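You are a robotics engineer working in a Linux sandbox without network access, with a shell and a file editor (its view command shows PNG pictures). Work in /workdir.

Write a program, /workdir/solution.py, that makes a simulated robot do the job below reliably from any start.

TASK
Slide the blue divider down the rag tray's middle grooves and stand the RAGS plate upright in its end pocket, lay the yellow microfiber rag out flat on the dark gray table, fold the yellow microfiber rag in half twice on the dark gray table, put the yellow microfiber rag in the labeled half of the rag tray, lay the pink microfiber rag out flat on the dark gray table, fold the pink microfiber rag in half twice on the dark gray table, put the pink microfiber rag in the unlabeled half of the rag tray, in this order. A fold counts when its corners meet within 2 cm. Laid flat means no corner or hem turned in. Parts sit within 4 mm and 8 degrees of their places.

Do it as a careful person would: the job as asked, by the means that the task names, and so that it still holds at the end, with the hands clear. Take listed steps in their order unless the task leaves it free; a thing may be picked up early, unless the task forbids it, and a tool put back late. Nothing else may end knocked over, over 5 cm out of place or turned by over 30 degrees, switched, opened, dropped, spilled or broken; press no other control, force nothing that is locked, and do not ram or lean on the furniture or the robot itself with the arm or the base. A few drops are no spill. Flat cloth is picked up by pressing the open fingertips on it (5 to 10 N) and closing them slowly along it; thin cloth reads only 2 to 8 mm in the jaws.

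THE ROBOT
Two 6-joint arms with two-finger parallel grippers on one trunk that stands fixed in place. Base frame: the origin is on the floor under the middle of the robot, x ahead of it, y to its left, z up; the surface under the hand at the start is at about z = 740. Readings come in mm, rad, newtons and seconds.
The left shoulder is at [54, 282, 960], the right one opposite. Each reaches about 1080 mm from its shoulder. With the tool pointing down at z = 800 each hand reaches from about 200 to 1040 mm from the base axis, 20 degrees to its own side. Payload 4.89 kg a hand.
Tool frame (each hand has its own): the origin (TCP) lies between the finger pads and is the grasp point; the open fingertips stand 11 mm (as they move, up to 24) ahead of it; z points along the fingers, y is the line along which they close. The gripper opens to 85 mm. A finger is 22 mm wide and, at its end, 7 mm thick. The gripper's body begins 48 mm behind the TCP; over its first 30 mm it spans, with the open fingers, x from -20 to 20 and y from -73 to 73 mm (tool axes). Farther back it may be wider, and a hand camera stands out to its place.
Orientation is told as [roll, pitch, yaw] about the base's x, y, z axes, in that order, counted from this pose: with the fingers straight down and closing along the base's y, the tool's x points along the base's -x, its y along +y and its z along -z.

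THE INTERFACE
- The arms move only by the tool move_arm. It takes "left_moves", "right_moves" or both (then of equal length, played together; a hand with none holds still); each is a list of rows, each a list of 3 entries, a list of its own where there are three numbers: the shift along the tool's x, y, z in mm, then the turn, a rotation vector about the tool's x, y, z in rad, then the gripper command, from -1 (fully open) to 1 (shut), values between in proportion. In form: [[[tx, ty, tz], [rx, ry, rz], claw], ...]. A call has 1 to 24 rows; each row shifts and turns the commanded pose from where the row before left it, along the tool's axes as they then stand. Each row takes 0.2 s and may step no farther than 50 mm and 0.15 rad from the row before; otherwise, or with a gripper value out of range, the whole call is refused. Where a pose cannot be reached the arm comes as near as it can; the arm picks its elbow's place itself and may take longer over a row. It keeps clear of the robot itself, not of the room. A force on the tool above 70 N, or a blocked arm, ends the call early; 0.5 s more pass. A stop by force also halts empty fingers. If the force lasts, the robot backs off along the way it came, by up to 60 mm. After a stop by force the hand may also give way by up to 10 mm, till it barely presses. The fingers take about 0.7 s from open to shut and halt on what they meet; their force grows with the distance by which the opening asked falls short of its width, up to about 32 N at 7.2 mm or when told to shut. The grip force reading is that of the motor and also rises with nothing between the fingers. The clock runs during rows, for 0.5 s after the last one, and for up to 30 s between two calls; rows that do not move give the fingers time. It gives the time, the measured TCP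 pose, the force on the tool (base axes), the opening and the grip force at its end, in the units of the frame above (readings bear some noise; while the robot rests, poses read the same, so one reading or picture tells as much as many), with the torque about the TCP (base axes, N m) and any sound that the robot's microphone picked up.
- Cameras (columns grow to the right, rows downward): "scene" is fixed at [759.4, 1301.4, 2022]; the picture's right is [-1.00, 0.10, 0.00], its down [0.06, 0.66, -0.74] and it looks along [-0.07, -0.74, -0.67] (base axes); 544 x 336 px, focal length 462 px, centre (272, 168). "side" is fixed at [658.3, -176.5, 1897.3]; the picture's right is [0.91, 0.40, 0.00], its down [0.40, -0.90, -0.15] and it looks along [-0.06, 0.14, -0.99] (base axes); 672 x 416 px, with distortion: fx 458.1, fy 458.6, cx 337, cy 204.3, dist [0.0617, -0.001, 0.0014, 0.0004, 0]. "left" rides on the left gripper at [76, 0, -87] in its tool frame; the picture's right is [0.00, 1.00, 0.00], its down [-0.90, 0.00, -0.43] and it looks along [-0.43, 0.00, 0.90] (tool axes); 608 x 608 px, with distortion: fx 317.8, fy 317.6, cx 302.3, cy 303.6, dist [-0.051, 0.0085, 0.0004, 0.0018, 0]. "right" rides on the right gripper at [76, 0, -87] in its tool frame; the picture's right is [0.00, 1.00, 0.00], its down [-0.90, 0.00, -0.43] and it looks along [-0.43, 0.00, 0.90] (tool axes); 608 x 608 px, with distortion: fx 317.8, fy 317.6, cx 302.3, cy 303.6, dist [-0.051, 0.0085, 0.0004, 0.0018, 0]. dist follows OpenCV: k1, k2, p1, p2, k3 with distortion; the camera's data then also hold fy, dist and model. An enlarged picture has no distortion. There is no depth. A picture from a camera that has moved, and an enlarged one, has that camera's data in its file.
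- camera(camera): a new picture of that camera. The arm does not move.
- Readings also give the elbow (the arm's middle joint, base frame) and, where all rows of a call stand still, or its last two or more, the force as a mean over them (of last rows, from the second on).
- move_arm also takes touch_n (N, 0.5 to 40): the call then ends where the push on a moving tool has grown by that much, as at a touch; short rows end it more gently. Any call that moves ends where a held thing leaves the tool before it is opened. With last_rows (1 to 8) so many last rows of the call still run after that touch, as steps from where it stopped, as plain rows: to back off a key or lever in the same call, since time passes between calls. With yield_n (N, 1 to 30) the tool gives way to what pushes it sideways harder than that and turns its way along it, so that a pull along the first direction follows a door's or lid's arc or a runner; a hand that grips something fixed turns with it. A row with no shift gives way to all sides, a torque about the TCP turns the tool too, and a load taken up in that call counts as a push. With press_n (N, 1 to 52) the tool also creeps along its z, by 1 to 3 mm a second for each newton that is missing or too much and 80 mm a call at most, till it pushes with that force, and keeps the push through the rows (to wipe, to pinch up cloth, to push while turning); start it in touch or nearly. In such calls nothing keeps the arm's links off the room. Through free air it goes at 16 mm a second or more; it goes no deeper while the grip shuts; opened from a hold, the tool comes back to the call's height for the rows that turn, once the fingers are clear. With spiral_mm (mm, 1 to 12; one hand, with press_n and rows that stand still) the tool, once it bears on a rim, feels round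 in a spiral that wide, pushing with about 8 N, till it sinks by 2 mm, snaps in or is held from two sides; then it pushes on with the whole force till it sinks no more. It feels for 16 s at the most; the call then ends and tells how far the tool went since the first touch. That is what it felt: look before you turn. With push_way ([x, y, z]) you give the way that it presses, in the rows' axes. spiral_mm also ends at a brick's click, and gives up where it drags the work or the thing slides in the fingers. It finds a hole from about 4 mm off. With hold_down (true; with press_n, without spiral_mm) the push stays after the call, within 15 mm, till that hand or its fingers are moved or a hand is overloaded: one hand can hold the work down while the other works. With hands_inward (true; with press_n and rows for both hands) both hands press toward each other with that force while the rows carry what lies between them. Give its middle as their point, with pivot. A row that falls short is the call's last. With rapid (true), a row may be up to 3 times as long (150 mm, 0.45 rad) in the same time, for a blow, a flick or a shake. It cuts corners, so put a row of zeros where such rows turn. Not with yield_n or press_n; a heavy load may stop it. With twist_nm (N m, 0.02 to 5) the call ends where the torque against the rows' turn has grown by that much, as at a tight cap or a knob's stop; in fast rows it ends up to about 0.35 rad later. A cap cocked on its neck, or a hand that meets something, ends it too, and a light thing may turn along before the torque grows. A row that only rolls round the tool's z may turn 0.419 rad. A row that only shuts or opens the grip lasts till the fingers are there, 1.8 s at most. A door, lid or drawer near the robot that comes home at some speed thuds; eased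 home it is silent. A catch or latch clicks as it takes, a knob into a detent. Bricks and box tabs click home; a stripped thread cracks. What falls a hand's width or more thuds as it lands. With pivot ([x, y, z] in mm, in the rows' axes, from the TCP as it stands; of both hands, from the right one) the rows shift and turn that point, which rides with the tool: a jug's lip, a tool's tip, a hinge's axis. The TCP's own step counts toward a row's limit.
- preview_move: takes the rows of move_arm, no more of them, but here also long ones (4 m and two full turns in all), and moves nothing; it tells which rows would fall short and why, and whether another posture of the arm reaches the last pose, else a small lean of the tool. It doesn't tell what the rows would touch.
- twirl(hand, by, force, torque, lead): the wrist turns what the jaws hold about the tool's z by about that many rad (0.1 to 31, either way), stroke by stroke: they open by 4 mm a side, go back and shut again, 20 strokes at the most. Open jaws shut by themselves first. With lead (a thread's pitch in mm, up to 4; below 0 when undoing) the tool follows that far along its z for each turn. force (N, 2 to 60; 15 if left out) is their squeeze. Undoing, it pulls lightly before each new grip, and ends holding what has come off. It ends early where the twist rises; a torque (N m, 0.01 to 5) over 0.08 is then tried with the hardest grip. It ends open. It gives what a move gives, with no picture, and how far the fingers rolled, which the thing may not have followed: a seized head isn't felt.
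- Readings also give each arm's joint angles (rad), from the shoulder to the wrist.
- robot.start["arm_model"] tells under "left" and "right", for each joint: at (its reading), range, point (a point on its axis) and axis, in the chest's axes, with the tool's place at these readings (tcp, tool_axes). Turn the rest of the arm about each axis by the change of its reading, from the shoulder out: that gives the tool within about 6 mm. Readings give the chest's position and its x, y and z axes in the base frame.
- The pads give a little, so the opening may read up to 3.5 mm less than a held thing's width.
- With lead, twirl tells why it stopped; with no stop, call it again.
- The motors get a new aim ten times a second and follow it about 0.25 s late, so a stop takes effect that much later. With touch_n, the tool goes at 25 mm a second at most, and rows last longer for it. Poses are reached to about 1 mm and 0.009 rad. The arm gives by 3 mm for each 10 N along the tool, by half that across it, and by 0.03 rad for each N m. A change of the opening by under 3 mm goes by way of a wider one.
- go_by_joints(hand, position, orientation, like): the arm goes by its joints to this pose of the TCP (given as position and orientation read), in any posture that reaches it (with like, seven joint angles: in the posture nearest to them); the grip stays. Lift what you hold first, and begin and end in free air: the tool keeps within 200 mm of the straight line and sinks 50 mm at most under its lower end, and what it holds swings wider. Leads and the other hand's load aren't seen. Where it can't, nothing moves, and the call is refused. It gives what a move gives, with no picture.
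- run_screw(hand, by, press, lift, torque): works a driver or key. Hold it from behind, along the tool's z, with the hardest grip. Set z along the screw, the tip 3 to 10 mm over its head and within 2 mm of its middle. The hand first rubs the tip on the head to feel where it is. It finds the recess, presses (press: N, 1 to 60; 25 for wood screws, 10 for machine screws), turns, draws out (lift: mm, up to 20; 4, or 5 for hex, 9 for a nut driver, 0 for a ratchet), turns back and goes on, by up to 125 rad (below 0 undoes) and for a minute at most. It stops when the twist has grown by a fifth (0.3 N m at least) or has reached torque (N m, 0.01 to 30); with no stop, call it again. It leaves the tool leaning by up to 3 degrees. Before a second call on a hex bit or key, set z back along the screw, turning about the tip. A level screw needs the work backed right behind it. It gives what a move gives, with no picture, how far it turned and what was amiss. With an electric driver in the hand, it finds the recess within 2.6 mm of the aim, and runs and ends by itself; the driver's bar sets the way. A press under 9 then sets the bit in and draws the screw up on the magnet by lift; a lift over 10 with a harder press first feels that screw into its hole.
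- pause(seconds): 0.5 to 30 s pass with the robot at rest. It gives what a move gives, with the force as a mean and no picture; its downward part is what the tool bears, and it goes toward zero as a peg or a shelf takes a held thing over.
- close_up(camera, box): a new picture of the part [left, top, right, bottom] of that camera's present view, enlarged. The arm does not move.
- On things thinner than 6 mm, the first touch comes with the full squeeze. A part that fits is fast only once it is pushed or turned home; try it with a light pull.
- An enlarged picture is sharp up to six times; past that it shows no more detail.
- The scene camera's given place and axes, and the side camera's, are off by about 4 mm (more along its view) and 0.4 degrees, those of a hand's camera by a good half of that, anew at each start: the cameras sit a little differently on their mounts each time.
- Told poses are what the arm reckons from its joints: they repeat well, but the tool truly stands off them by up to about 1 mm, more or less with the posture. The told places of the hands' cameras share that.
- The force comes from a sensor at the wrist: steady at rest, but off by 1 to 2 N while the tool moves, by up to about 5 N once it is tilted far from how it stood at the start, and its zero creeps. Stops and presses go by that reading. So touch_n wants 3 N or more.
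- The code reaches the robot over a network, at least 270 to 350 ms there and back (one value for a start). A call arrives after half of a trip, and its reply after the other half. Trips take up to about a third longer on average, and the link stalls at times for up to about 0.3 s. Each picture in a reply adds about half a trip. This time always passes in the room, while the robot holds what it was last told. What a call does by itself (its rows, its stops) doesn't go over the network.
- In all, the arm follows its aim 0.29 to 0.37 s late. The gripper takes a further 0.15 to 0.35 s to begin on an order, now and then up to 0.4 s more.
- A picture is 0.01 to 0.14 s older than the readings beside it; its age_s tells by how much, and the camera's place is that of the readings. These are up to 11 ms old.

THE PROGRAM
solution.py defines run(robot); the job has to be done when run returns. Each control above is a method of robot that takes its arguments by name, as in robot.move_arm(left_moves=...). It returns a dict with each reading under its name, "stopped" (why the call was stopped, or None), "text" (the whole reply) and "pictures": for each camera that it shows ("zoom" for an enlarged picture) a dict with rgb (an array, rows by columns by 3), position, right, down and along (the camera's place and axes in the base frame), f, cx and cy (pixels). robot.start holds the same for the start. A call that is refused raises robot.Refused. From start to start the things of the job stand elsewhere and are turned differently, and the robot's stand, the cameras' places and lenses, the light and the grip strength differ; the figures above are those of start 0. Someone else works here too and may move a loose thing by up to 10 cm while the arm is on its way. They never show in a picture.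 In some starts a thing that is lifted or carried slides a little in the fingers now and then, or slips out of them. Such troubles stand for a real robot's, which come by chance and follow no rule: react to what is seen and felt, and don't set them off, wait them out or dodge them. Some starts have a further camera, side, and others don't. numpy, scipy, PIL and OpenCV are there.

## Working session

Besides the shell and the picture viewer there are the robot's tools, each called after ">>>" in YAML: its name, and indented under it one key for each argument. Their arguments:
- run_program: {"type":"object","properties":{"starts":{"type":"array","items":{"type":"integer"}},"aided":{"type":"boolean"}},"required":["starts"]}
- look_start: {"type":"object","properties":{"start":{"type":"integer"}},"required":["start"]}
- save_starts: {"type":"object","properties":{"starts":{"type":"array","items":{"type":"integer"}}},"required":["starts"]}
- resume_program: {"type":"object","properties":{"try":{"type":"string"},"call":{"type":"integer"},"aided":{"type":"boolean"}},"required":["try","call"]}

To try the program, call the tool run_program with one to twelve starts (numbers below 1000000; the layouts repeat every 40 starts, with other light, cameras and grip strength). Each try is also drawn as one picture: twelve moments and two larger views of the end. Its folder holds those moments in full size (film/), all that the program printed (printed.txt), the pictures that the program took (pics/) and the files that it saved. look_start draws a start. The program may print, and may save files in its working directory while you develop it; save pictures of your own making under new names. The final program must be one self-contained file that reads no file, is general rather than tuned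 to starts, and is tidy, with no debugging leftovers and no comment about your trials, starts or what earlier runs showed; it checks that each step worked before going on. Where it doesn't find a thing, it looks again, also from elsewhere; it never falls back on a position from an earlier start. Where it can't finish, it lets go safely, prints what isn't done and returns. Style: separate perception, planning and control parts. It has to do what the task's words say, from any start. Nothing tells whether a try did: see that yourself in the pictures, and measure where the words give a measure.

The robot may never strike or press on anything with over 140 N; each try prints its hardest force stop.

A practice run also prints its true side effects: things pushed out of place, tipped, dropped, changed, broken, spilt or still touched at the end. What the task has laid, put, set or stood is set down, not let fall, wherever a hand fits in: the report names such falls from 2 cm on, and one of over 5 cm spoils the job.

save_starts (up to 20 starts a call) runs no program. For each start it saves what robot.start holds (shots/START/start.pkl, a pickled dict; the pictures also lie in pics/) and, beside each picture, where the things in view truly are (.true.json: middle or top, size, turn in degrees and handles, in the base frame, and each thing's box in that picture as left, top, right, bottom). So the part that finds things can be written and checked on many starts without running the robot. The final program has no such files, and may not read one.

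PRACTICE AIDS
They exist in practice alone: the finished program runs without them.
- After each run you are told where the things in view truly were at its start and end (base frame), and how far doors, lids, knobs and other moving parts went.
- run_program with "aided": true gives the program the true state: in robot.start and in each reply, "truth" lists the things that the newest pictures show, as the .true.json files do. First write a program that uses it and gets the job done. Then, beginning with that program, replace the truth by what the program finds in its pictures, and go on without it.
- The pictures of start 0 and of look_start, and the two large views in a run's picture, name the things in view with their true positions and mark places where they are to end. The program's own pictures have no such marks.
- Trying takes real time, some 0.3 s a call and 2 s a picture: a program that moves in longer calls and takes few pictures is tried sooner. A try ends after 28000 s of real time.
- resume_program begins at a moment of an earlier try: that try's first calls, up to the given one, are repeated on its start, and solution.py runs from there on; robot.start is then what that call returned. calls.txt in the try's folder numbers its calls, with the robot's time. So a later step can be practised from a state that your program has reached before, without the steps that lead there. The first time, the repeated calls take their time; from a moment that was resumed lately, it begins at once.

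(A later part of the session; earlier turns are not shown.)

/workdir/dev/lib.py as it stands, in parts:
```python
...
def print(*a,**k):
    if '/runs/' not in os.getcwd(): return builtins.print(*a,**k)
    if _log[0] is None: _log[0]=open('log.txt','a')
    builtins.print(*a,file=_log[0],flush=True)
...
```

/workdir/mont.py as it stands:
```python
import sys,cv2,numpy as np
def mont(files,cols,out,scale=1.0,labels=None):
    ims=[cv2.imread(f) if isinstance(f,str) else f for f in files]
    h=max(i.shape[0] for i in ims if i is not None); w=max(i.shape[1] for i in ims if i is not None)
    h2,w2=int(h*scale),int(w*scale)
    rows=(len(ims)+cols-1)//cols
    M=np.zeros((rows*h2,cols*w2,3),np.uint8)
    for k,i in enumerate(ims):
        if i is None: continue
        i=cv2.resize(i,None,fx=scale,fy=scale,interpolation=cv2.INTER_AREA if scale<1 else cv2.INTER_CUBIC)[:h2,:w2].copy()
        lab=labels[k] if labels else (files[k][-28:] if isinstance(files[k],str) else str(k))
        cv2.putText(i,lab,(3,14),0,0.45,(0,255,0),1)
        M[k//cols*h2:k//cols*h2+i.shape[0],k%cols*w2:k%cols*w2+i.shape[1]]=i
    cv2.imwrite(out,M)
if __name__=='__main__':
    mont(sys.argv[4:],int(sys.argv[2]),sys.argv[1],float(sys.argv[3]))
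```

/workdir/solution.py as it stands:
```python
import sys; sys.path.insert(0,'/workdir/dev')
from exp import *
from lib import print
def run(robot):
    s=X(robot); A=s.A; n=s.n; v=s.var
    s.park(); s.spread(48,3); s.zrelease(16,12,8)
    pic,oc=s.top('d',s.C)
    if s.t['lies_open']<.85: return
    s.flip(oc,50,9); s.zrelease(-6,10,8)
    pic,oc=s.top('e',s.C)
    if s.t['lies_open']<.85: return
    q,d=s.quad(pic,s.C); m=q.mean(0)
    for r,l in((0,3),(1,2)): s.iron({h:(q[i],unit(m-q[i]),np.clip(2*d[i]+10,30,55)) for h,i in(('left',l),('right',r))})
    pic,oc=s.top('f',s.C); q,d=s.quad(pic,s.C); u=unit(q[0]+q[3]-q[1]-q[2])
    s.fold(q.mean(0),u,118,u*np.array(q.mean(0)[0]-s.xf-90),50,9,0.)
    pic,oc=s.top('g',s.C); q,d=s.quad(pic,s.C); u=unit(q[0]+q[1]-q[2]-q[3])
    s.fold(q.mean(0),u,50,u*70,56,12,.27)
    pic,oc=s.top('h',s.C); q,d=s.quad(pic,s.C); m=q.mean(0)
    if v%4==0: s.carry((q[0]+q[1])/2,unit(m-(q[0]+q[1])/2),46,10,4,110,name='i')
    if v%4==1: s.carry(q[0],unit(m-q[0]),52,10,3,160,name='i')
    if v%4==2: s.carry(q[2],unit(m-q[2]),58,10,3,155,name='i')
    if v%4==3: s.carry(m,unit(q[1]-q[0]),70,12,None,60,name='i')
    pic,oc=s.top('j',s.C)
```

```bash
cd /workdir; S="0 2 5 40 42 45 80 82 89 120 122 129"; python3 mont.py v/a.png 12 0.25 $(for p in e f g h i j; do for n in $S; do echo runs/009_start$n/$p.png; done; done) 2>/dev/null;  grep -h "^TOP.* [fghj] " runs/009*/log.txt | sed 's/\.0//g'; grep -H "stopped\|reach" runs/009*/log.txt | grep -v "spread\|held thing" | sed 's/F\[[^]]*\]//g' | cut -c1-280 | head -20
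```

```text
TOP 0 f 1 751 [[764, 276, 745], [752, -19, 750], [460, -6, 751], [476, 274, 741]] [288, 295, 292, 281]
TOP 0 g 0.52 756 [[663, 279, 749], [652, -12, 756], [653, -16, 741], [650, 270, 747]] [16, 291, 16, 286]
TOP 0 h 0.52 756 [[663, 279, 749], [652, -12, 756], [653, -16, 741], [650, 270, 747]] [16, 291, 16, 286]
TOP 0 j 0.2 782 [[668, 42, 741], [639, -1, 756], [632, 15, 750], [654, 28, 743]] [20, 54, 18, 26]
TOP 120 f 1 751 [[776, 267, 741], [750, -26, 749], [458, 7, 751], [486, 292, 741]] [291, 294, 294, 287]
TOP 120 g 0.51 755 [[670, 276, 748], [642, -15, 755], [644, -14, 741], [659, 274, 750]] [11, 292, 14, 289]
TOP 120 h 0.51 755 [[670, 276, 748], [642, -15, 755], [644, -14, 741], [658, 274, 750]] [12, 292, 14, 288]
TOP 120 j 0.31 779 [[664, 160, 746], [674, 34, 749], [673, 49, 741], [638, 127, 741]] [42, 126, 17, 85]
TOP 122 f 1 759 [[773, 235, 741], [743, -48, 759], [458, -36, 749], [483, 251, 755]] [291, 285, 285, 288]
TOP 122 g 0.51 764 [[669, 243, 743], [638, -37, 764], [644, -50, 741], [668, 241, 741]] [3, 282, 27, 292]
TOP 122 h 0.51 764 [[669, 243, 743], [638, -37, 764], [644, -50, 741], [668, 241, 741]] [3, 282, 27, 292]
TOP 122 j 0.31 784 [[648, 159, 741], [641, 31, 761], [652, 4, 741], [647, 138, 741]] [21, 130, 35, 134]
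TOP 129 f 1 751 [[694, 306, 743], [689, 21, 749], [403, 6, 747], [399, 299, 751]] [295, 285, 286, 293]
TOP 129 g 0.51 756 [[607, 302, 743], [600, 20, 753], [596, -1, 741], [606, 294, 741]] [8, 282, 25, 295]
TOP 129 h 0.51 756 [[607, 302, 743], [600, 20, 753], [596, -1, 741], [606, 294, 741]] [8, 282, 25, 295]
TOP 129 j 0.31 784 [[631, 258, 741], [601, 89, 743], [611, 76, 741], [601, 250, 751]] [33, 172, 17, 175]
TOP 2 f 0.99 755 [[729, 267, 741], [712, -12, 751], [434, -18, 748], [447, 268, 749]] [282, 280, 278, 286]
TOP 2 g 0.51 767 [[659, 267, 741], [642, -10, 751], [612, -40, 741], [661, 251, 741]] [16, 278, 44, 295]
TOP 2 h 0.51 767 [[659, 267, 741], [642, -10, 751], [612, -40, 741], [661, 251, 741]] [16, 278, 44, 295]
TOP 2 j 0.22 775 [[660, 20, 741], [633, 0, 760], [593, -2, 748], [662, -5, 741]] [25, 39, 42, 69]
TOP 40 f 0.98 755 [[767, 255, 741], [755, -31, 755], [467, -31, 750], [474, 262, 741]] [293, 287, 288, 293]
TOP 40 g 0.51 759 [[664, 258, 750], [648, -31, 759], [650, -38, 741], [657, 255, 749]] [8, 290, 19, 293]
TOP 40 h 0.51 759 [[664, 258, 750], [648, -31, 759], [650, -38, 741], [657, 255, 749]] [8, 290, 19, 293]
TOP 40 j 0.24 779 [[605, 18, 741], [602, 40, 753], [589, 55, 744], [569, 18, 741]] [36, 25, 22, 42]
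TOP 42 f 1 758 [[750, 246, 741], [742, -41, 758], [456, -56, 744], [456, 237, 744]] [294, 288, 287, 293]
TOP 42 g 0.51 767 [[655, 247, 741], [653, -39, 758], [617, -70, 741], [654, 223, 743]] [24, 287, 50, 295]
TOP 42 h 0.28 774 [[655, 177, 741], [657, 95, 741], [538, 143, 741], [624, 178, 746]] [31, 82, 128, 93]
TOP 42 j 0.29 781 [[646, 180, 741], [669, 101, 741], [534, 188, 741], [619, 177, 749]] [28, 82, 161, 86]
TOP 45 f 1 759 [[764, 246, 742], [744, -38, 759], [459, -37, 749], [473, 250, 755]] [291, 285, 285, 287]
TOP 45 g 0.51 764 [[661, 250, 748], [640, -29, 764], [655, -42, 741], [657, 247, 741]] [9, 280, 30, 289]
TOP 45 h 0.51 764 [[661, 249, 747], [640, -29, 764], [655, -42, 741], [656, 247, 741]] [8, 279, 30, 289]
TOP 45 j 0.26 771 [[614, -10, 743], [608, 28, 744], [570, 64, 743], [613, -11, 747]] [4, 38, 52, 87]
TOP 5 f 0.99 757 [[793, 237, 748], [761, -45, 757], [475, -18, 751], [503, 271, 747]] [292, 284, 287, 290]
TOP 5 g 0.49 762 [[664, 258, 741], [640, -28, 762], [637, -31, 741], [643, 263, 741]] [22, 288, 21, 294]
TOP 5 h 0.49 762 [[664, 258, 741], [640, -28, 762], [637, -31, 741], [643, 263, 741]] [22, 288, 21, 294]
TOP 5 j 0.23 770 [[668, 22, 741], [643, -23, 767], [631, 4, 748], [645, 17, 741]] [24, 58, 35, 20]
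TOP 80 f 0.99 753 [[754, 295, 741], [736, 15, 753], [455, 8, 747], [469, 288, 741]] [285, 281, 281, 280]
TOP 80 g 0.52 756 [[657, 296, 741], [644, 19, 756], [648, -1, 741], [647, 278, 746]] [21, 278, 25, 279]
TOP 80 h 0.52 756 [[657, 296, 741], [644, 19, 756], [648, -1, 741], [647, 278, 745]] [21, 278, 25, 279]
TOP 80 j 0.23 776 [[586, 230, 741], [681, 94, 750], [684, 74, 741], [577, 215, 741]] [17, 166, 22, 177]
TOP 82 f 1 758 [[752, 219, 741], [757, -64, 758], [473, -91, 746], [461, 198, 754]] [292, 284, 286, 289]
TOP 82 g 0.51 759 [[651, 214, 742], [652, -63, 759], [660, -82, 741], [644, 211, 741]] [8, 278, 27, 293]
TOP 82 h 0.26 773 [[657, 142, 741], [632, 102, 741], [629, 125, 741], [633, 155, 741]] [27, 47, 23, 30]
TOP 82 j 0.27 783 [[640, 97, 761], [645, 84, 741], [648, 108, 744], [599, 109, 741]] [47, 24, 24, 49]
TOP 89 f 1 759 [[699, 287, 747], [710, 4, 759], [427, -26, 749], [405, 265, 742]] [295, 283, 285, 292]
TOP 89 g 0.51 763 [[598, 278, 747], [603, -3, 763], [607, -23, 741], [598, 273, 741]] [8, 281, 30, 296]
TOP 89 h 0.26 770 [[603, 207, 741], [580, 162, 741], [569, 204, 747], [590, 185, 741]] [26, 51, 44, 29]
TOP 89 j 0.28 782 [[571, 189, 741], [599, 59, 763], [598, 104, 748], [526, 133, 741]] [72, 135, 47, 78]
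runs/009_start0/log.txt:[125.3 +5.0 real 4] down n=14 l [665.0, 133.4, 857.6]  w55.9 r [501.8, 138.7, 841.8]  w55.9 left hand out of reach, approached as far as the arm can: row 12 (row 12: joint 6 at its end (1 is at the shoulder); short by 17.0 mm and 0.279 rad)
runs/009_start0/log.txt:[131.5 +1.4 real 1] lay n=12 l [645.6, 223.7, 889.5]  w0.0 r [533.4, 215.1, 870.6]  w0.0 left hand out of reach, approached as far as the arm can: row 2 (row 2: joint 6 at its end (1 is at the shoulder); short by 23.0 mm and 0.157 rad)
runs/009_start0/log.txt:[133.3 +1.8 real 2] release n=8 l [645.2, 216.5, 882.4]  w6.0 r [532.8, 181.2, 846.9]  w6.0 left hand out of reach, approached as far as the arm can: row 1 (row 1: joint 6 at its end (1 is at the shoulder); short by 36.0 mm and 0.017 rad)
runs/009_start120/log.txt:[118.5 +4.1 real 3] down n=14 l [666.9, 130.9, 855.6]  w55.9 r [501.6, 144.8, 840.3]  w55.9 left hand out of reach, approached as far as the arm can: row 12 (row 12: joint 6 at its end (1 is at the shoulder); short by 14.0 mm and 0.227 rad)
runs/009_start120/log.txt:[124.8 +1.5 real 2] lay n=12 l [650.8, 220.1, 886.1]  w0.0 r [538.0, 220.1, 870.6]  w0.0 left hand out of reach, approached as far as the arm can: row 2 (row 2: joint 6 at its end (1 is at the shoulder); short by 19.0 mm and 0.105 rad)
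runs/009_start120/log.txt:[126.7 +1.9 real 3] release n=8 l [650.3, 211.5, 877.8]  w6.1 r [535.6, 186.2, 846.7]  w6.1 left hand out of reach, approached as far as the arm can: row 1 (row 1: joint 6 at its end (1 is at the shoulder); short by 34.0 mm and 0.017 rad)
runs/009_start122/log.txt:[115.3 +4.6 real 4] down n=14 l [666.5, 100.5, 859.7]  w56.0 r [503.6, 110.0, 841.0]  w56.0 left hand out of reach, approached as far as the arm can: row 12 (row 12: joint 6 at its end (1 is at the shoulder); short by 18.0 mm and 0.297 rad)
runs/009_start122/log.txt:[121.5 +1.5 real 2] lay n=13 l [650.4, 190.8, 891.3]  w0.0 r [538.4, 191.7, 883.4]  w0.0 left hand out of reach, approached as far as the arm can: row 2 (row 2: joint 6 at its end (1 is at the shoulder); short by 10.0 mm and 0.07 rad)
runs/009_start122/log.txt:[123.3 +1.8 real 2] release n=8 l [650.5, 181.9, 883.1]  w6.0 r [535.6, 155.9, 856.7]  w6.0 left hand out of reach, approached as far as the arm can: row 1 (row 1: joint 6 at its end (1 is at the shoulder); short by 35.0 mm and 0.017 rad)
runs/009_start129/log.txt:[110.8 +2.1 real 8] release n=10 l [414.8, 269.0, 815.2]  w22.4 r [420.4, 33.0, 819.4]  w22.4 left hand out of reach, approached as far as the arm can: row 5 (row 5: the arm would meet the robot's body; short by 4.0 mm and 0.0 rad)
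runs/009_start129/log.txt:[112.0 +1.2 real 2] view n=6 l [415.2, 269.2, 815.5]  w22.4 r [420.6, 32.7, 899.9]  w22.4 left hand out of reach, approached as far as the arm can: row 1 (row 1: the arm would meet the robot's body; short by 85.0 mm and 0.0 rad)
runs/009_start129/log.txt:[114.6 +2.6 real 2] down n=9 l [415.3, 269.3, 815.4]  w84.7 r [420.7, 32.9, 900.0]  w84.7 left hand out of reach, approached as far as the arm can: row 1 (row 1: the arm would meet the robot's body; short by 34.0 mm and 0.0 rad)
runs/009_start129/log.txt:[117.5 +2.9 real 3] pinch n=8 l [529.0, 247.4, 782.5]  w0.0 r [444.1, 170.8, 837.7]  w0.0 the left wrist leant on something, up to 67 N hardest press of base, trunk or arm so far: 60 N stops so far: 1 stopped in row 8 (left hand): the arm was blocked (ha
runs/009_start129/log.txt:[118.7 +1.2 real 2] raise n=9 l [541.2, 244.7, 808.1]  w0.0 r [445.1, 170.9, 840.8]  w0.0 right hand out of reach, approached as far as the arm can: row 1 (row 1: the arm would meet the other arm; short by 18.0 mm and 0.0 rad) the left wrist leant on som
runs/009_start129/log.txt:[121.0 +2.3 real 3] lay n=23 l [564.4, 274.5, 837.7]  w0.0 r [457.2, 225.7, 852.3]  w0.0 right hand out of reach, approached as far as the arm can: row 6 (row 6: the arm would meet the other arm; short by 9.0 mm and 0.087 rad) hardest press of base, trun
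runs/009_start129/log.txt:[124.0 +3.0 real 3] release n=12 l [576.7, 221.8, 805.6]  w15.0 r [469.6, 192.7, 801.5]  w15.0 left hand out of reach, approached as far as the arm can: row 2 (row 2: the arm would meet the other arm; short by 18.0 mm and 0.0 rad) hardest press of base, 
runs/009_start2/log.txt:[114.6 +4.1 real 4] down n=14 l [666.6, 117.7, 858.0]  w55.9 r [504.3, 117.3, 840.3]  w55.9 left hand out of reach, approached as far as the arm can: row 12 (row 12: joint 6 at its end (1 is at the shoulder); short by 17.0 mm and 0.279 rad)
runs/009_start2/log.txt:[121.0 +1.4 real 2] lay n=13 l [646.0, 207.8, 892.5]  w0.0 r [534.2, 202.5, 883.7]  w0.0 left hand out of reach, approached as far as the arm can: row 2 (row 2: joint 6 at its end (1 is at the shoulder); short by 12.0 mm and 0.087 rad)
runs/009_start2/log.txt:[123.0 +2.0 real 2] release n=8 l [646.4, 200.1, 885.6]  w6.0 r [533.8, 166.7, 856.4]  w6.0 left hand out of reach, approached as far as the arm can: row 1 (row 1: joint 6 at its end (1 is at the shoulder); short by 37.0 mm and 0.017 rad)
runs/009_start40/log.txt:[115.4 +4.0 real 3] down n=14 l [670.7, 115.5, 859.7]  w56.1 r [510.2, 117.1, 843.9]  w56.1 left hand out of reach, approached as far as the arm can: row 12 (row 12: joint 6 at its end (1 is at the shoulder); short by 17.0 mm and 0.279 rad)
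```

View /workdir/v/a.png

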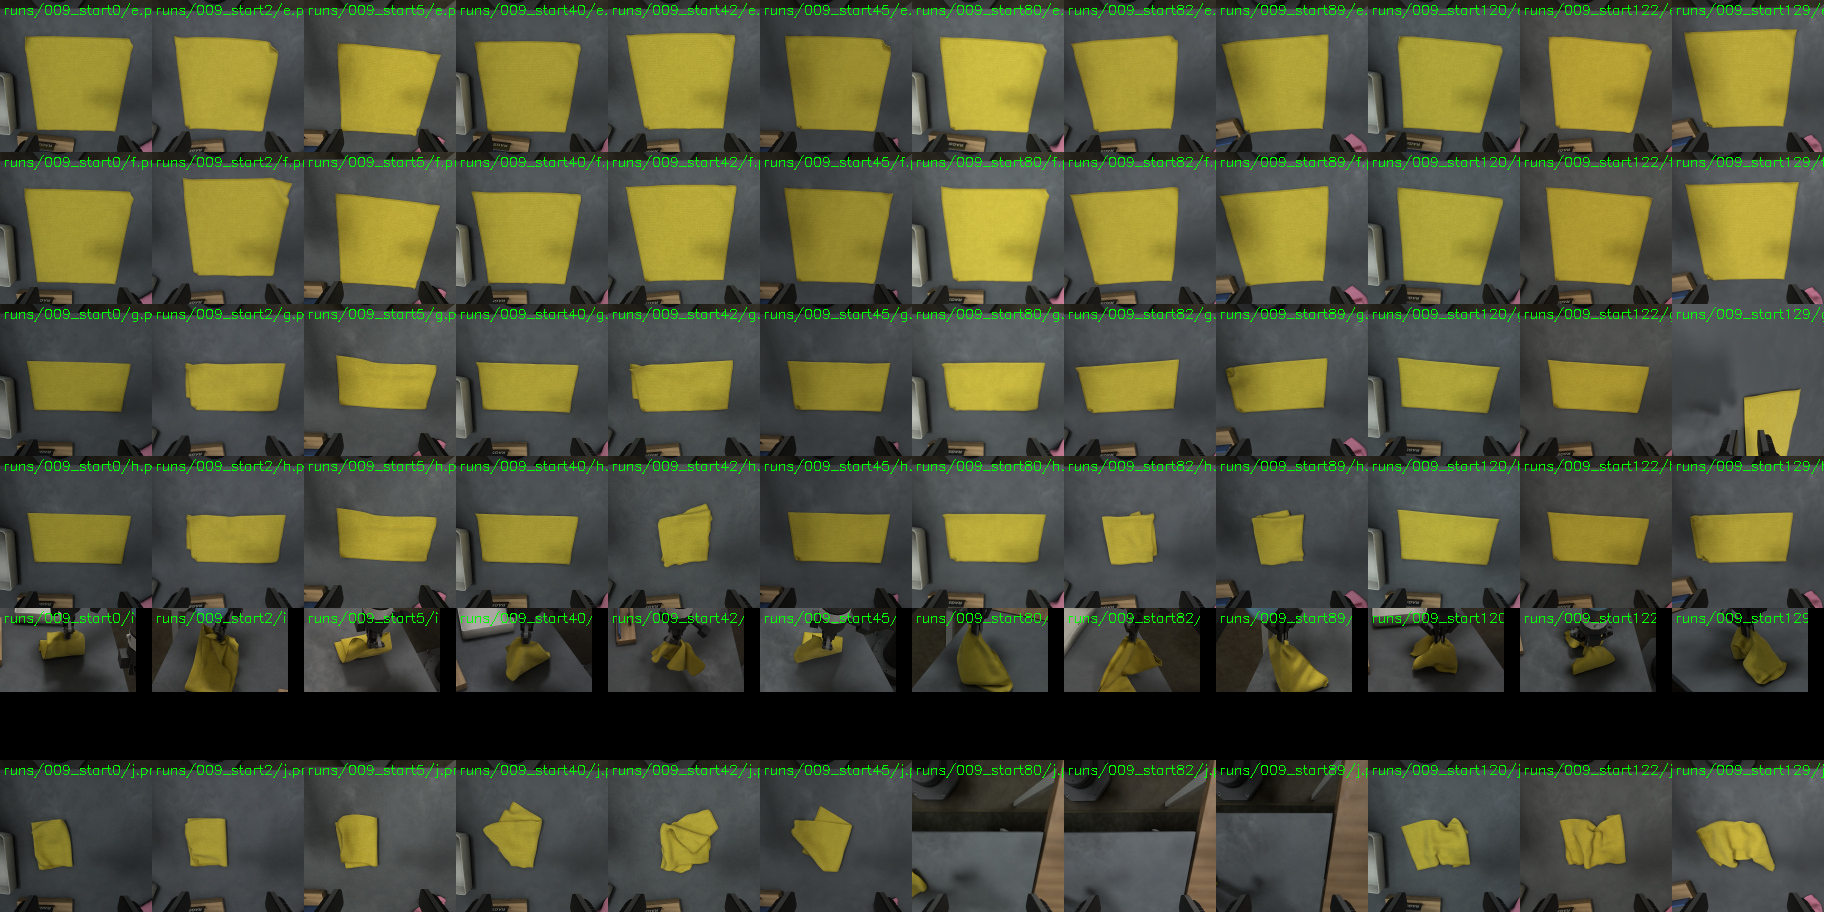

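```bash
mkdir -p /workdir/src; cd /workdir; cat > src/a_base.py <<'E'
"""Fits the rag tray's divider and plate, then flattens, folds and stows two rags.

Parts of this file: geometry, perception, planning, control, the job.
Lengths are in mm, angles in rad and forces in N, all in the robot's base frame.
"""
import itertools
import re
from typing import NamedTuple

import cv2
import numpy as np
from scipy import ndimage, optimize
from scipy.spatial.transform import Rotation

TABLE_Z = 740.0
HANDS = ("left", "right")
SIDE = {"left": 1, "right": -1}


class Trouble(Exception):
    """A step did not go as planned."""


# ---------------------------------------------------------------- geometry

UP = np.array([0.0, 0.0, 1.0])
AHEAD = np.array([1.0, 0.0])
LEFT = np.array([0.0, 1.0])
UPRIGHT = np.zeros(2)
TOOL_DOWN = np.diag([-1.0, 1.0, -1.0])


def norm(v):
    return np.linalg.norm(v, axis=-1)


def unit(v):
    v = np.asarray(v, float)
    return v / np.maximum(norm(v), 1e-9)[..., None]


def across(v):
    """The level vector v, turned by a quarter turn to the left."""
    return np.stack([-v[..., 1], v[..., 0]], -1)


def heading(v):
    return np.arctan2(v[..., 1], v[..., 0])


def direction(angle):
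    return np.stack([np.cos(angle), np.sin(angle)], -1)


def wrap(angle):
    return (angle + np.pi) % (2 * np.pi) - np.pi


def at_height(xy, z):
    xy = np.asarray(xy, float)[..., :2]
    return np.concatenate([xy, np.broadcast_to(z, xy.shape[:-1])[..., None]], -1)


def turn(rotation_vector):
    return cv2.Rodrigues(np.asarray(rotation_vector, float))[0]


def rectangle(middle, angle, length, width):
    along = direction(angle)
    signs = np.array([[1, 1], [-1, 1], [-1, -1], [1, -1]]) / 2
    return middle[:2] + signs @ np.array([along * length, across(along) * width])


def hull(points):
    return cv2.convexHull(np.asarray(points, np.float32))[:, 0].astype(float)


def gap_between(first, second):
    """The widest straight gap between two convex polygons; below zero where they overlap."""
    normals = unit(across(np.vstack([np.roll(p, 1, 0) - p for p in (first, second)])))
    a, b = first @ normals.T, second @ normals.T
    return np.maximum(b.min(0) - a.max(0), a.min(0) - b.max(0)).max()


def tip_reach(opening):
    """How far the fingertips stand ahead of the TCP at this opening."""
    return np.sqrt(57.3 ** 2 - (opening / 2 - 5.5) ** 2) - 32.8


class Pose(NamedTuple):
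    """A hand's pose: turned by yaw, then with its wrist leant toward `lean` by that vector's length."""
    point: np.ndarray
    yaw: float = 0.0
    lean: np.ndarray = UPRIGHT
    opening: float = 85.0
    rows: int = 1

    @property
    def axes(self):
        return turn(at_height(across(self.lean), 0)) @ turn(UP * self.yaw) @ TOOL_DOWN

    @property
    def tips(self):
        return self.point + self.axes[:, 2] * tip_reach(self.opening)

    def but(self, **changes):
        return self._replace(**{"rows": 1, **changes})

    def raised(self, by):
        return self.but(point=self.point + UP * by)

    def above(self, z):
        return self.raised(max(0.0, z - self.point[2]))

    def toward(self, other, share):
        return Pose(*(a + (b - a) * share for a, b in zip(self[:4], other[:4])))


def tips_at(xy, height, yaw, lean=UPRIGHT, opening=0.0, rows=1):
    """The pose with the fingertips' middle over xy and their lowest edge at this height over the table."""
    axes = Pose(None, yaw, lean).axes
    sag = 11 * abs(axes[2, 0]) + (opening / 2 + 7) * abs(axes[2, 1])
    point = at_height(xy, TABLE_Z + height + sag) - axes[:, 2] * tip_reach(opening)
    return Pose(point, yaw, lean, opening, rows)


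def closing_along(way):
    """The yaw at which the fingers close along this way; half a turn more does so too."""
    return heading(way) - np.pi / 2
E
cat > src/c_kin.py <<'E'


# ---------------------------------------------------------------- planning: the arms

ARM_BASE = {"left": np.array([60.0, 420.0, 960.0]), "right": np.array([60.0, -420.0, 960.0])}
UPPER_ARM, FOREARM = 425.0, 392.0
WRIST_RANGE = 2.98


class Posture(NamedTuple):
    spare_reach: float
    swivel: float
    roll: float
    links: np.ndarray


def posture(hand, pose):
    """The arm's elbow-up posture for a pose, with its wrist and forearm as balls (x, y, z, radius)."""
    mirror = np.array([1.0, -SIDE[hand], 1.0])
    axes = pose.axes
    tool_x, tool_z = mirror * axes[:, 0], mirror * axes[:, 2]
    wrist = mirror * (pose.point - ARM_BASE[hand]) - 242 * tool_z
    swivel = heading(wrist) - np.arcsin(min(1.0, 134 / norm(wrist[:2])))
    out = np.array([np.cos(swivel), np.sin(swivel), 0.0])
    inward = np.array([-out[1], out[0], 0.0])
    link = unit(np.cross(tool_z, inward))
    joint = wrist - 100 * link
    span = np.hypot(joint @ out, joint[2])
    bend = np.arccos(np.clip((UPPER_ARM ** 2 + span ** 2 - FOREARM ** 2) / (2 * UPPER_ARM * span), -1, 1))
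    rise = np.arctan2(joint[2], joint @ out) + bend
    elbow = UPPER_ARM * (np.cos(rise) * out + np.sin(rise) * UP)
    forearm = np.linspace(joint - 127 * inward, elbow, 5)
    balls = ARM_BASE[hand] + mirror * np.vstack([wrist, joint, joint - 64 * inward, forearm])
    roll = np.arctan2(-tool_x @ np.cross(tool_z, link), -tool_x @ link)
    return Posture(UPPER_ARM + FOREARM - span, swivel, roll, np.column_stack([balls, np.full(len(balls), 62.0)]))


def hand_balls(pose):
    """The gripper and its camera as balls (x, y, z, radius)."""
    half = pose.opening / 2
    balls = np.array([[0, s * y, z, r] for s in (1, -1) for y, z, r in (
        (half + 3, tip_reach(pose.opening) - 12, 12), (half + 12, -20, 17), (34 + 0.4 * half, -60, 24))]
        + [[0, 0, -100, 44], [0, 0, -150, 48], [0, 0, -195, 50], [76, 0, -95, 34]], float)
    balls[:, :3] = pose.point + balls[:, :3] @ pose.axes.T
    return balls


def clearance(poses):
    """The gap between the two arms."""
    a, b = (np.vstack([hand_balls(poses[h]), posture(h, poses[h]).links]) for h in HANDS)
    return (norm(a[:, None, :3] - b[None, :, :3]) - a[:, None, 3] - b[None, :, 3]).min()


def unwound(hand, pose):
    """The same pose with the yaw that the wrist reaches without passing its stop."""
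    arm = posture(hand, pose)
    yaw = SIDE[hand] * (arm.roll - arm.swivel)
    return pose._replace(yaw=yaw + wrap(pose.yaw - yaw))


def within_reach(hand, pose):
    arm = posture(hand, pose)
    return arm.spare_reach > 14 and abs(arm.roll) < WRIST_RANGE


def reaching(hand, make, sideways=None, most=0.75):
    """make(lean) with the least lean toward the arm's base that brings it in reach.

    With sideways, the wrist leans only along that line."""
    way = unit(ARM_BASE[hand][:2] - make(UPRIGHT).point[:2])
    if sideways is not None:
        way = sideways * np.sign(sideways @ way)
    for amount in np.arange(0, most, 0.05):
        pose = make(way * amount)
        if posture(hand, pose).spare_reach > 20:
            break
    return pose


def steps(starts, paths, length=45.0, angle=0.135):
    """Cuts paths (hand: poses, played together) into rows of at most this length and angle."""
    now = dict(starts)
    for goals in itertools.zip_longest(*paths.values()):
        goals = {h: now[h].but() if g is None else unwound(h, g) for h, g in zip(paths, goals)}
        count = int(np.ceil(max(
            max(g.rows, norm(g.point - now[h].point) / length,
                np.hypot(g.yaw - now[h].yaw, norm(g.lean - now[h].lean)) / angle)
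            for h, g in goals.items())))
        for row in range(1, count + 1):
            yield {**now, **{h: now[h].toward(g, row / count) for h, g in goals.items()}}
        now.update(goals)


def passable(starts, paths, gap=8.0):
    """Whether the arms reach all along these paths and keep clear of each other."""
    if not all(within_reach(h, pose) for h, path in paths.items() for pose in path):
        return False
    gap = min(gap, clearance(starts) - 1)
    return all(clearance(row) > gap and all(abs(posture(h, row[h]).roll) < WRIST_RANGE + 0.05 for h in paths)
               for row in steps(starts, paths, 60, 0.4))
E
cat > src/e_arms.py <<'E'


# ---------------------------------------------------------------- control: the arms

class Arms:
    """Plays paths of poses on the robot and keeps its newest readings."""

    def __init__(self, robot):
        self.robot = robot
        self.reading = robot.start
        self.asked = {h: 0.0 if self.width(h) < 12 else min(85.0, self.width(h)) for h in HANDS}

    def width(self, hand):
        return self.reading[hand + "_gripper_width"]

    def force(self, hand):
        return np.array(self.reading[hand + "_ft_force"])

    def pose(self, hand):
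        axes = Rotation.from_euler("xyz", self.reading[hand + "_orientation"]).as_matrix() @ TOOL_DOWN
        lean = -unit(axes[:2, 2]) * np.arctan2(norm(axes[:2, 2]), -axes[2, 2])
        yaw = heading((turn(at_height(across(lean), 0)).T @ axes @ TOOL_DOWN)[:, 0])
        return unwound(hand, Pose(np.array(self.reading[hand + "_position"], float), yaw, lean, self.asked[hand]))

    def aim(self, hand):
        """The commanded pose: the measured one, less what the arm gives to a load."""
        pose, force = self.pose(hand), self.force(hand)
        if norm(force) < 4:
            return pose
        return pose.but(point=pose.point - pose.axes @ ([0.15, 0.15, 0.3] * (force @ pose.axes)))

    def aims(self):
        return {h: self.aim(h) for h in HANDS}

    @staticmethod
    def _rows(hands, poses):
        return {h + "_moves": [
            [((b[h].point - a[h].point) @ a[h].axes).tolist(),
             Rotation.from_matrix(a[h].axes.T @ b[h].axes).as_rotvec().tolist(),
             float(np.clip(1 - b[h].opening / 42.5, -1, 1))] for a, b in zip(poses, poses[1:])] for h in hands}

    def move(self, paths, speed=220, **options):
        """Plays the paths. Returns None if they were played to their ends, else what ended them."""
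        rapid = {"rapid": True} if speed > 240 else {}
        starts = self.aims()
        poses = [starts, *steps(starts, paths, speed / 5, 0.33 if rapid else 0.135)]
        for first in range(0, len(poses) - 1, 24):
            part = poses[first:first + 25]
            self.reading = self.robot.move_arm(**self._rows(paths, part), **rapid, **options)
            why = self.reading["stopped"] or "".join(re.findall(r".*out of reach.*", self.reading["text"]))
            row = re.search(r"row (\d+)", why)
            last = part[min(int(row[1]), len(part) - 1)] if row else part[-1]
            self.asked.update({h: last[h].opening for h in paths})
            if why:
                return why
        return None

    def allows(self, paths):
        """Whether the robot itself sees these paths as free of its own body and its joints' ends."""
        starts = self.aims()
        poses = [starts, *steps(starts, paths, 600, 1.5)]
        reply = self.robot.preview_move(**self._rows(paths, poses[:25]))
        return reply["text"]
E
cat src/a_base.py src/c_kin.py src/e_arms.py > solution.py; cat >> solution.py <<'E'
def run(robot):
    A=Arms(robot); f=open('log.txt','w')
    def P(*a): print(*a,file=f,flush=True)
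    P(A.allows({'left':[Pose(np.array([500,200,900.]))]}))
    P(A.allows({'left':[Pose(np.array([500,200,900.])),Pose(np.array([1200,200,900.]))]}))
    for y in (-100,60,200,350):
      for h,lean in ((80,0),(240,0),(60,-.6)):
        out=[]
        for x in (400,360,330,300,270):
            p=tips_at([x,y],h,-np.pi/2,AHEAD*lean)
            t=A.allows({'left':[p.raised(60).but(point=p.point+[120,0,60]),p],'right':[Pose(np.array([500,-500,1000.]))]*2})
            out.append(t[:0]+('B' if 'body' in t else 'x' if 'short' in t or 'reach' in t else '.'))
            if 'body' in t: last=t
        P(y,h,lean,out,np.round(posture('left',p).links[1]))
    P(last)
    for h in HANDS:
        A.move({h:[tips_at([550,SIDE[h]*250],200,SIDE[h]*-2.9,np.array([.3,.2]))]},speed=400); P(A.reading[h+'_joint angles'],posture(h,A.pose(h))[:3],A.pose(h),A.reading[h+'_elbow'],posture(h,A.pose(h)).links[-1])
        A.move({h:[tips_at([550,SIDE[h]*250],200,SIDE[h]*2.5,np.array([-.3,.2]))]},speed=400); P(A.reading[h+'_joint angles'],posture(h,A.pose(h))[:3],A.pose(h))
E
```

```text
(no output)
```

>>> run_program:
  starts: [9]

```text
start 9: the program ran to its end; ended at 36 s after 66 calls; force stops 0; side effects: none; picture: runs/010_start9/film.png
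truly, at the start (base frame, mm): rag tray middle [669.0, -468.0, 765.0], turned -10.0 degrees; tray divider middle [738.0, -119.0, 775.0], turned -75.0 degrees; label plate middle [695.0, -131.0, 775.0], turned -75.0 degrees; yellow microfiber rag middle [529.0, 298.0, 756.0], its own corners [[520.0, 374.0, 741.0], [487.0, 282.0, 741.0], [580.0, 147.0, 741.0], [563.0, 379.0, 742.0]], 33% lying open; dark gray table top [650.0, -55.0, 740.0], turned -90.0 degrees; labeled half of the rag tray top [654.0, -558.0, 743.0], turned -10.0 degrees; pink microfiber rag middle [746.0, 198.0, 762.0], its own corners [[785.0, 298.0, 741.0], [743.0, 197.0, 741.0], [828.0, 130.0, 741.0], [640.0, 183.0, 743.0]], 26% lying open; unlabeled half of the rag tray top [685.0, -369.0, 743.0], turned -10.0 degrees; divider holder middle [717.0, -125.0, 754.0], turned -75.0 degrees
truly, at the end (base frame, mm): rag tray middle [669.0, -468.0, 765.0], turned -10.0 degrees; tray divider middle [738.0, -119.0, 775.0], turned -75.0 degrees; label plate middle [695.0, -131.0, 775.0], turned -75.0 degrees; yellow microfiber rag middle [529.0, 298.0, 756.0], its own corners [[520.0, 374.0, 741.0], [487.0, 282.0, 741.0], [580.0, 147.0, 741.0], [563.0, 379.0, 742.0]], 33% lying open; dark gray table top [650.0, -55.0, 740.0], turned -90.0 degrees; labeled half of the rag tray top [654.0, -558.0, 743.0], turned -10.0 degrees; pink microfiber rag middle [746.0, 198.0, 762.0], its own corners [[785.0, 298.0, 741.0], [743.0, 197.0, 741.0], [828.0, 130.0, 741.0], [640.0, 183.0, 743.0]], 26% lying open; unlabeled half of the rag tray top [685.0, -369.0, 743.0], turned -10.0 degrees; divider holder middle [717.0, -125.0, 754.0], turned -75.0 degrees
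```

```bash
cd /workdir; cat runs/010_start9/log.txt | cut -c1-600
```

```text
every row is in reach
left hand would fall short: row 3 (row 3: joint 3 at its end (1 is at the shoulder); short by 260.0 mm and 0.0 rad; no clear posture reaches the last pose from here)
-100 80 0 ['x', 'x', 'x', 'x', 'x'] [ 211.  -19. 1086.   62.]
-100 240 0 ['x', 'x', 'x', 'x', 'x'] [ 211.  -19. 1246.   62.]
-100 60 -0.6 ['x', 'x', 'x', 'x', 'x'] [ 84. -10. 999.  62.]
60 80 0 ['x', 'x', 'x', 'x', 'x'] [ 195.  126. 1086.   62.]
60 240 0 ['x', 'x', 'x', 'x', 'x'] [ 195.  126. 1246.   62.]
60 60 -0.6 ['x', 'x', 'x', 'x', 'x'] [ 71. 141. 990.  62.]
200 80 0 ['x', 'x', 'x', 'x', 'x'] [ 176.  235. 1086.   62.]
200 240 0 ['x', 'x', 'x', 'x', 'x'] [ 176.  235. 1246.   62.]
200 60 -0.6 ['x', 'B', 'B', 'B', 'B'] [ 51. 255. 977.  62.]
350 80 0 ['x', 'x', 'x', 'x', 'B'] [ 175.  318. 1086.   62.]
350 240 0 ['x', 'x', 'x', 'x', 'x'] [ 175.  318. 1246.   62.]
350 60 -0.6 ['B', 'B', 'B', 'B', 'B'] [ 52. 292. 978.  62.]
left hand would fall short: row 2, 3 (row 2: the arm would meet the robot's body; short by 37.0 mm and 0.209 rad; no clear posture reaches the last pose from here; it does with the tool turned by [0.0, 0.524, 0.0] rad about the base axes)
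[-0.03, 0.253, 0.0, 1.703, 1.646, 1.382, -2.964] (np.float64(277.9743393513311), np.float64(-0.028501127794460013), np.float64(-2.963064773962432)) Pose(point=array([557.2, 254.7, 967. ]), yaw=np.float64(-2.904826419482715), lean=array([0.30232341, 0.20048598]), opening=0.0, rows=1) [167.1, 416.1, 1370.7] [ 166.74205968  423.04309311 1371.36586183   62.        ]
[-0.037, -0.03, 0.0, 2.201, 2.473, 1.367, 2.498] (np.float64(445.5369146968179), np.float64(-0.03710860811103367), np.float64(2.4974822799648093)) Pose(point=array([543. , 254.8, 966.8]), yaw=np.float64(2.503562383026551), lean=array([-0.30424757,  0.19583674]), opening=0.0, rows=1)
[0.152, 0.318, 0.0, 1.611, 1.6, 1.723, -2.728] (np.float64(250.1688704108958), np.float64(0.15230129728586347), np.float64(-2.7285606875594794)) Pose(point=array([ 556.9, -245.2,  967.6]), yaw=np.float64(2.906137105223082), lean=array([0.29942745, 0.20239377]), opening=0.0, rows=1) [189.9, -393.0, 1364.1] [ 191.66673244 -399.79048583 1363.5844981    62.        ]
[0.202, 0.058, 0.0, 2.1, 2.416, 1.822, 2.676] (np.float64(409.3581812586499), np.float64(0.20261848136422794), np.float64(2.6754045499707293)) Pose(point=array([ 542.4, -245.6,  966.5]), yaw=np.float64(-2.5057327582076176), lean=array([-0.29955734,  0.19814557]), opening=0.0, rows=1)
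```

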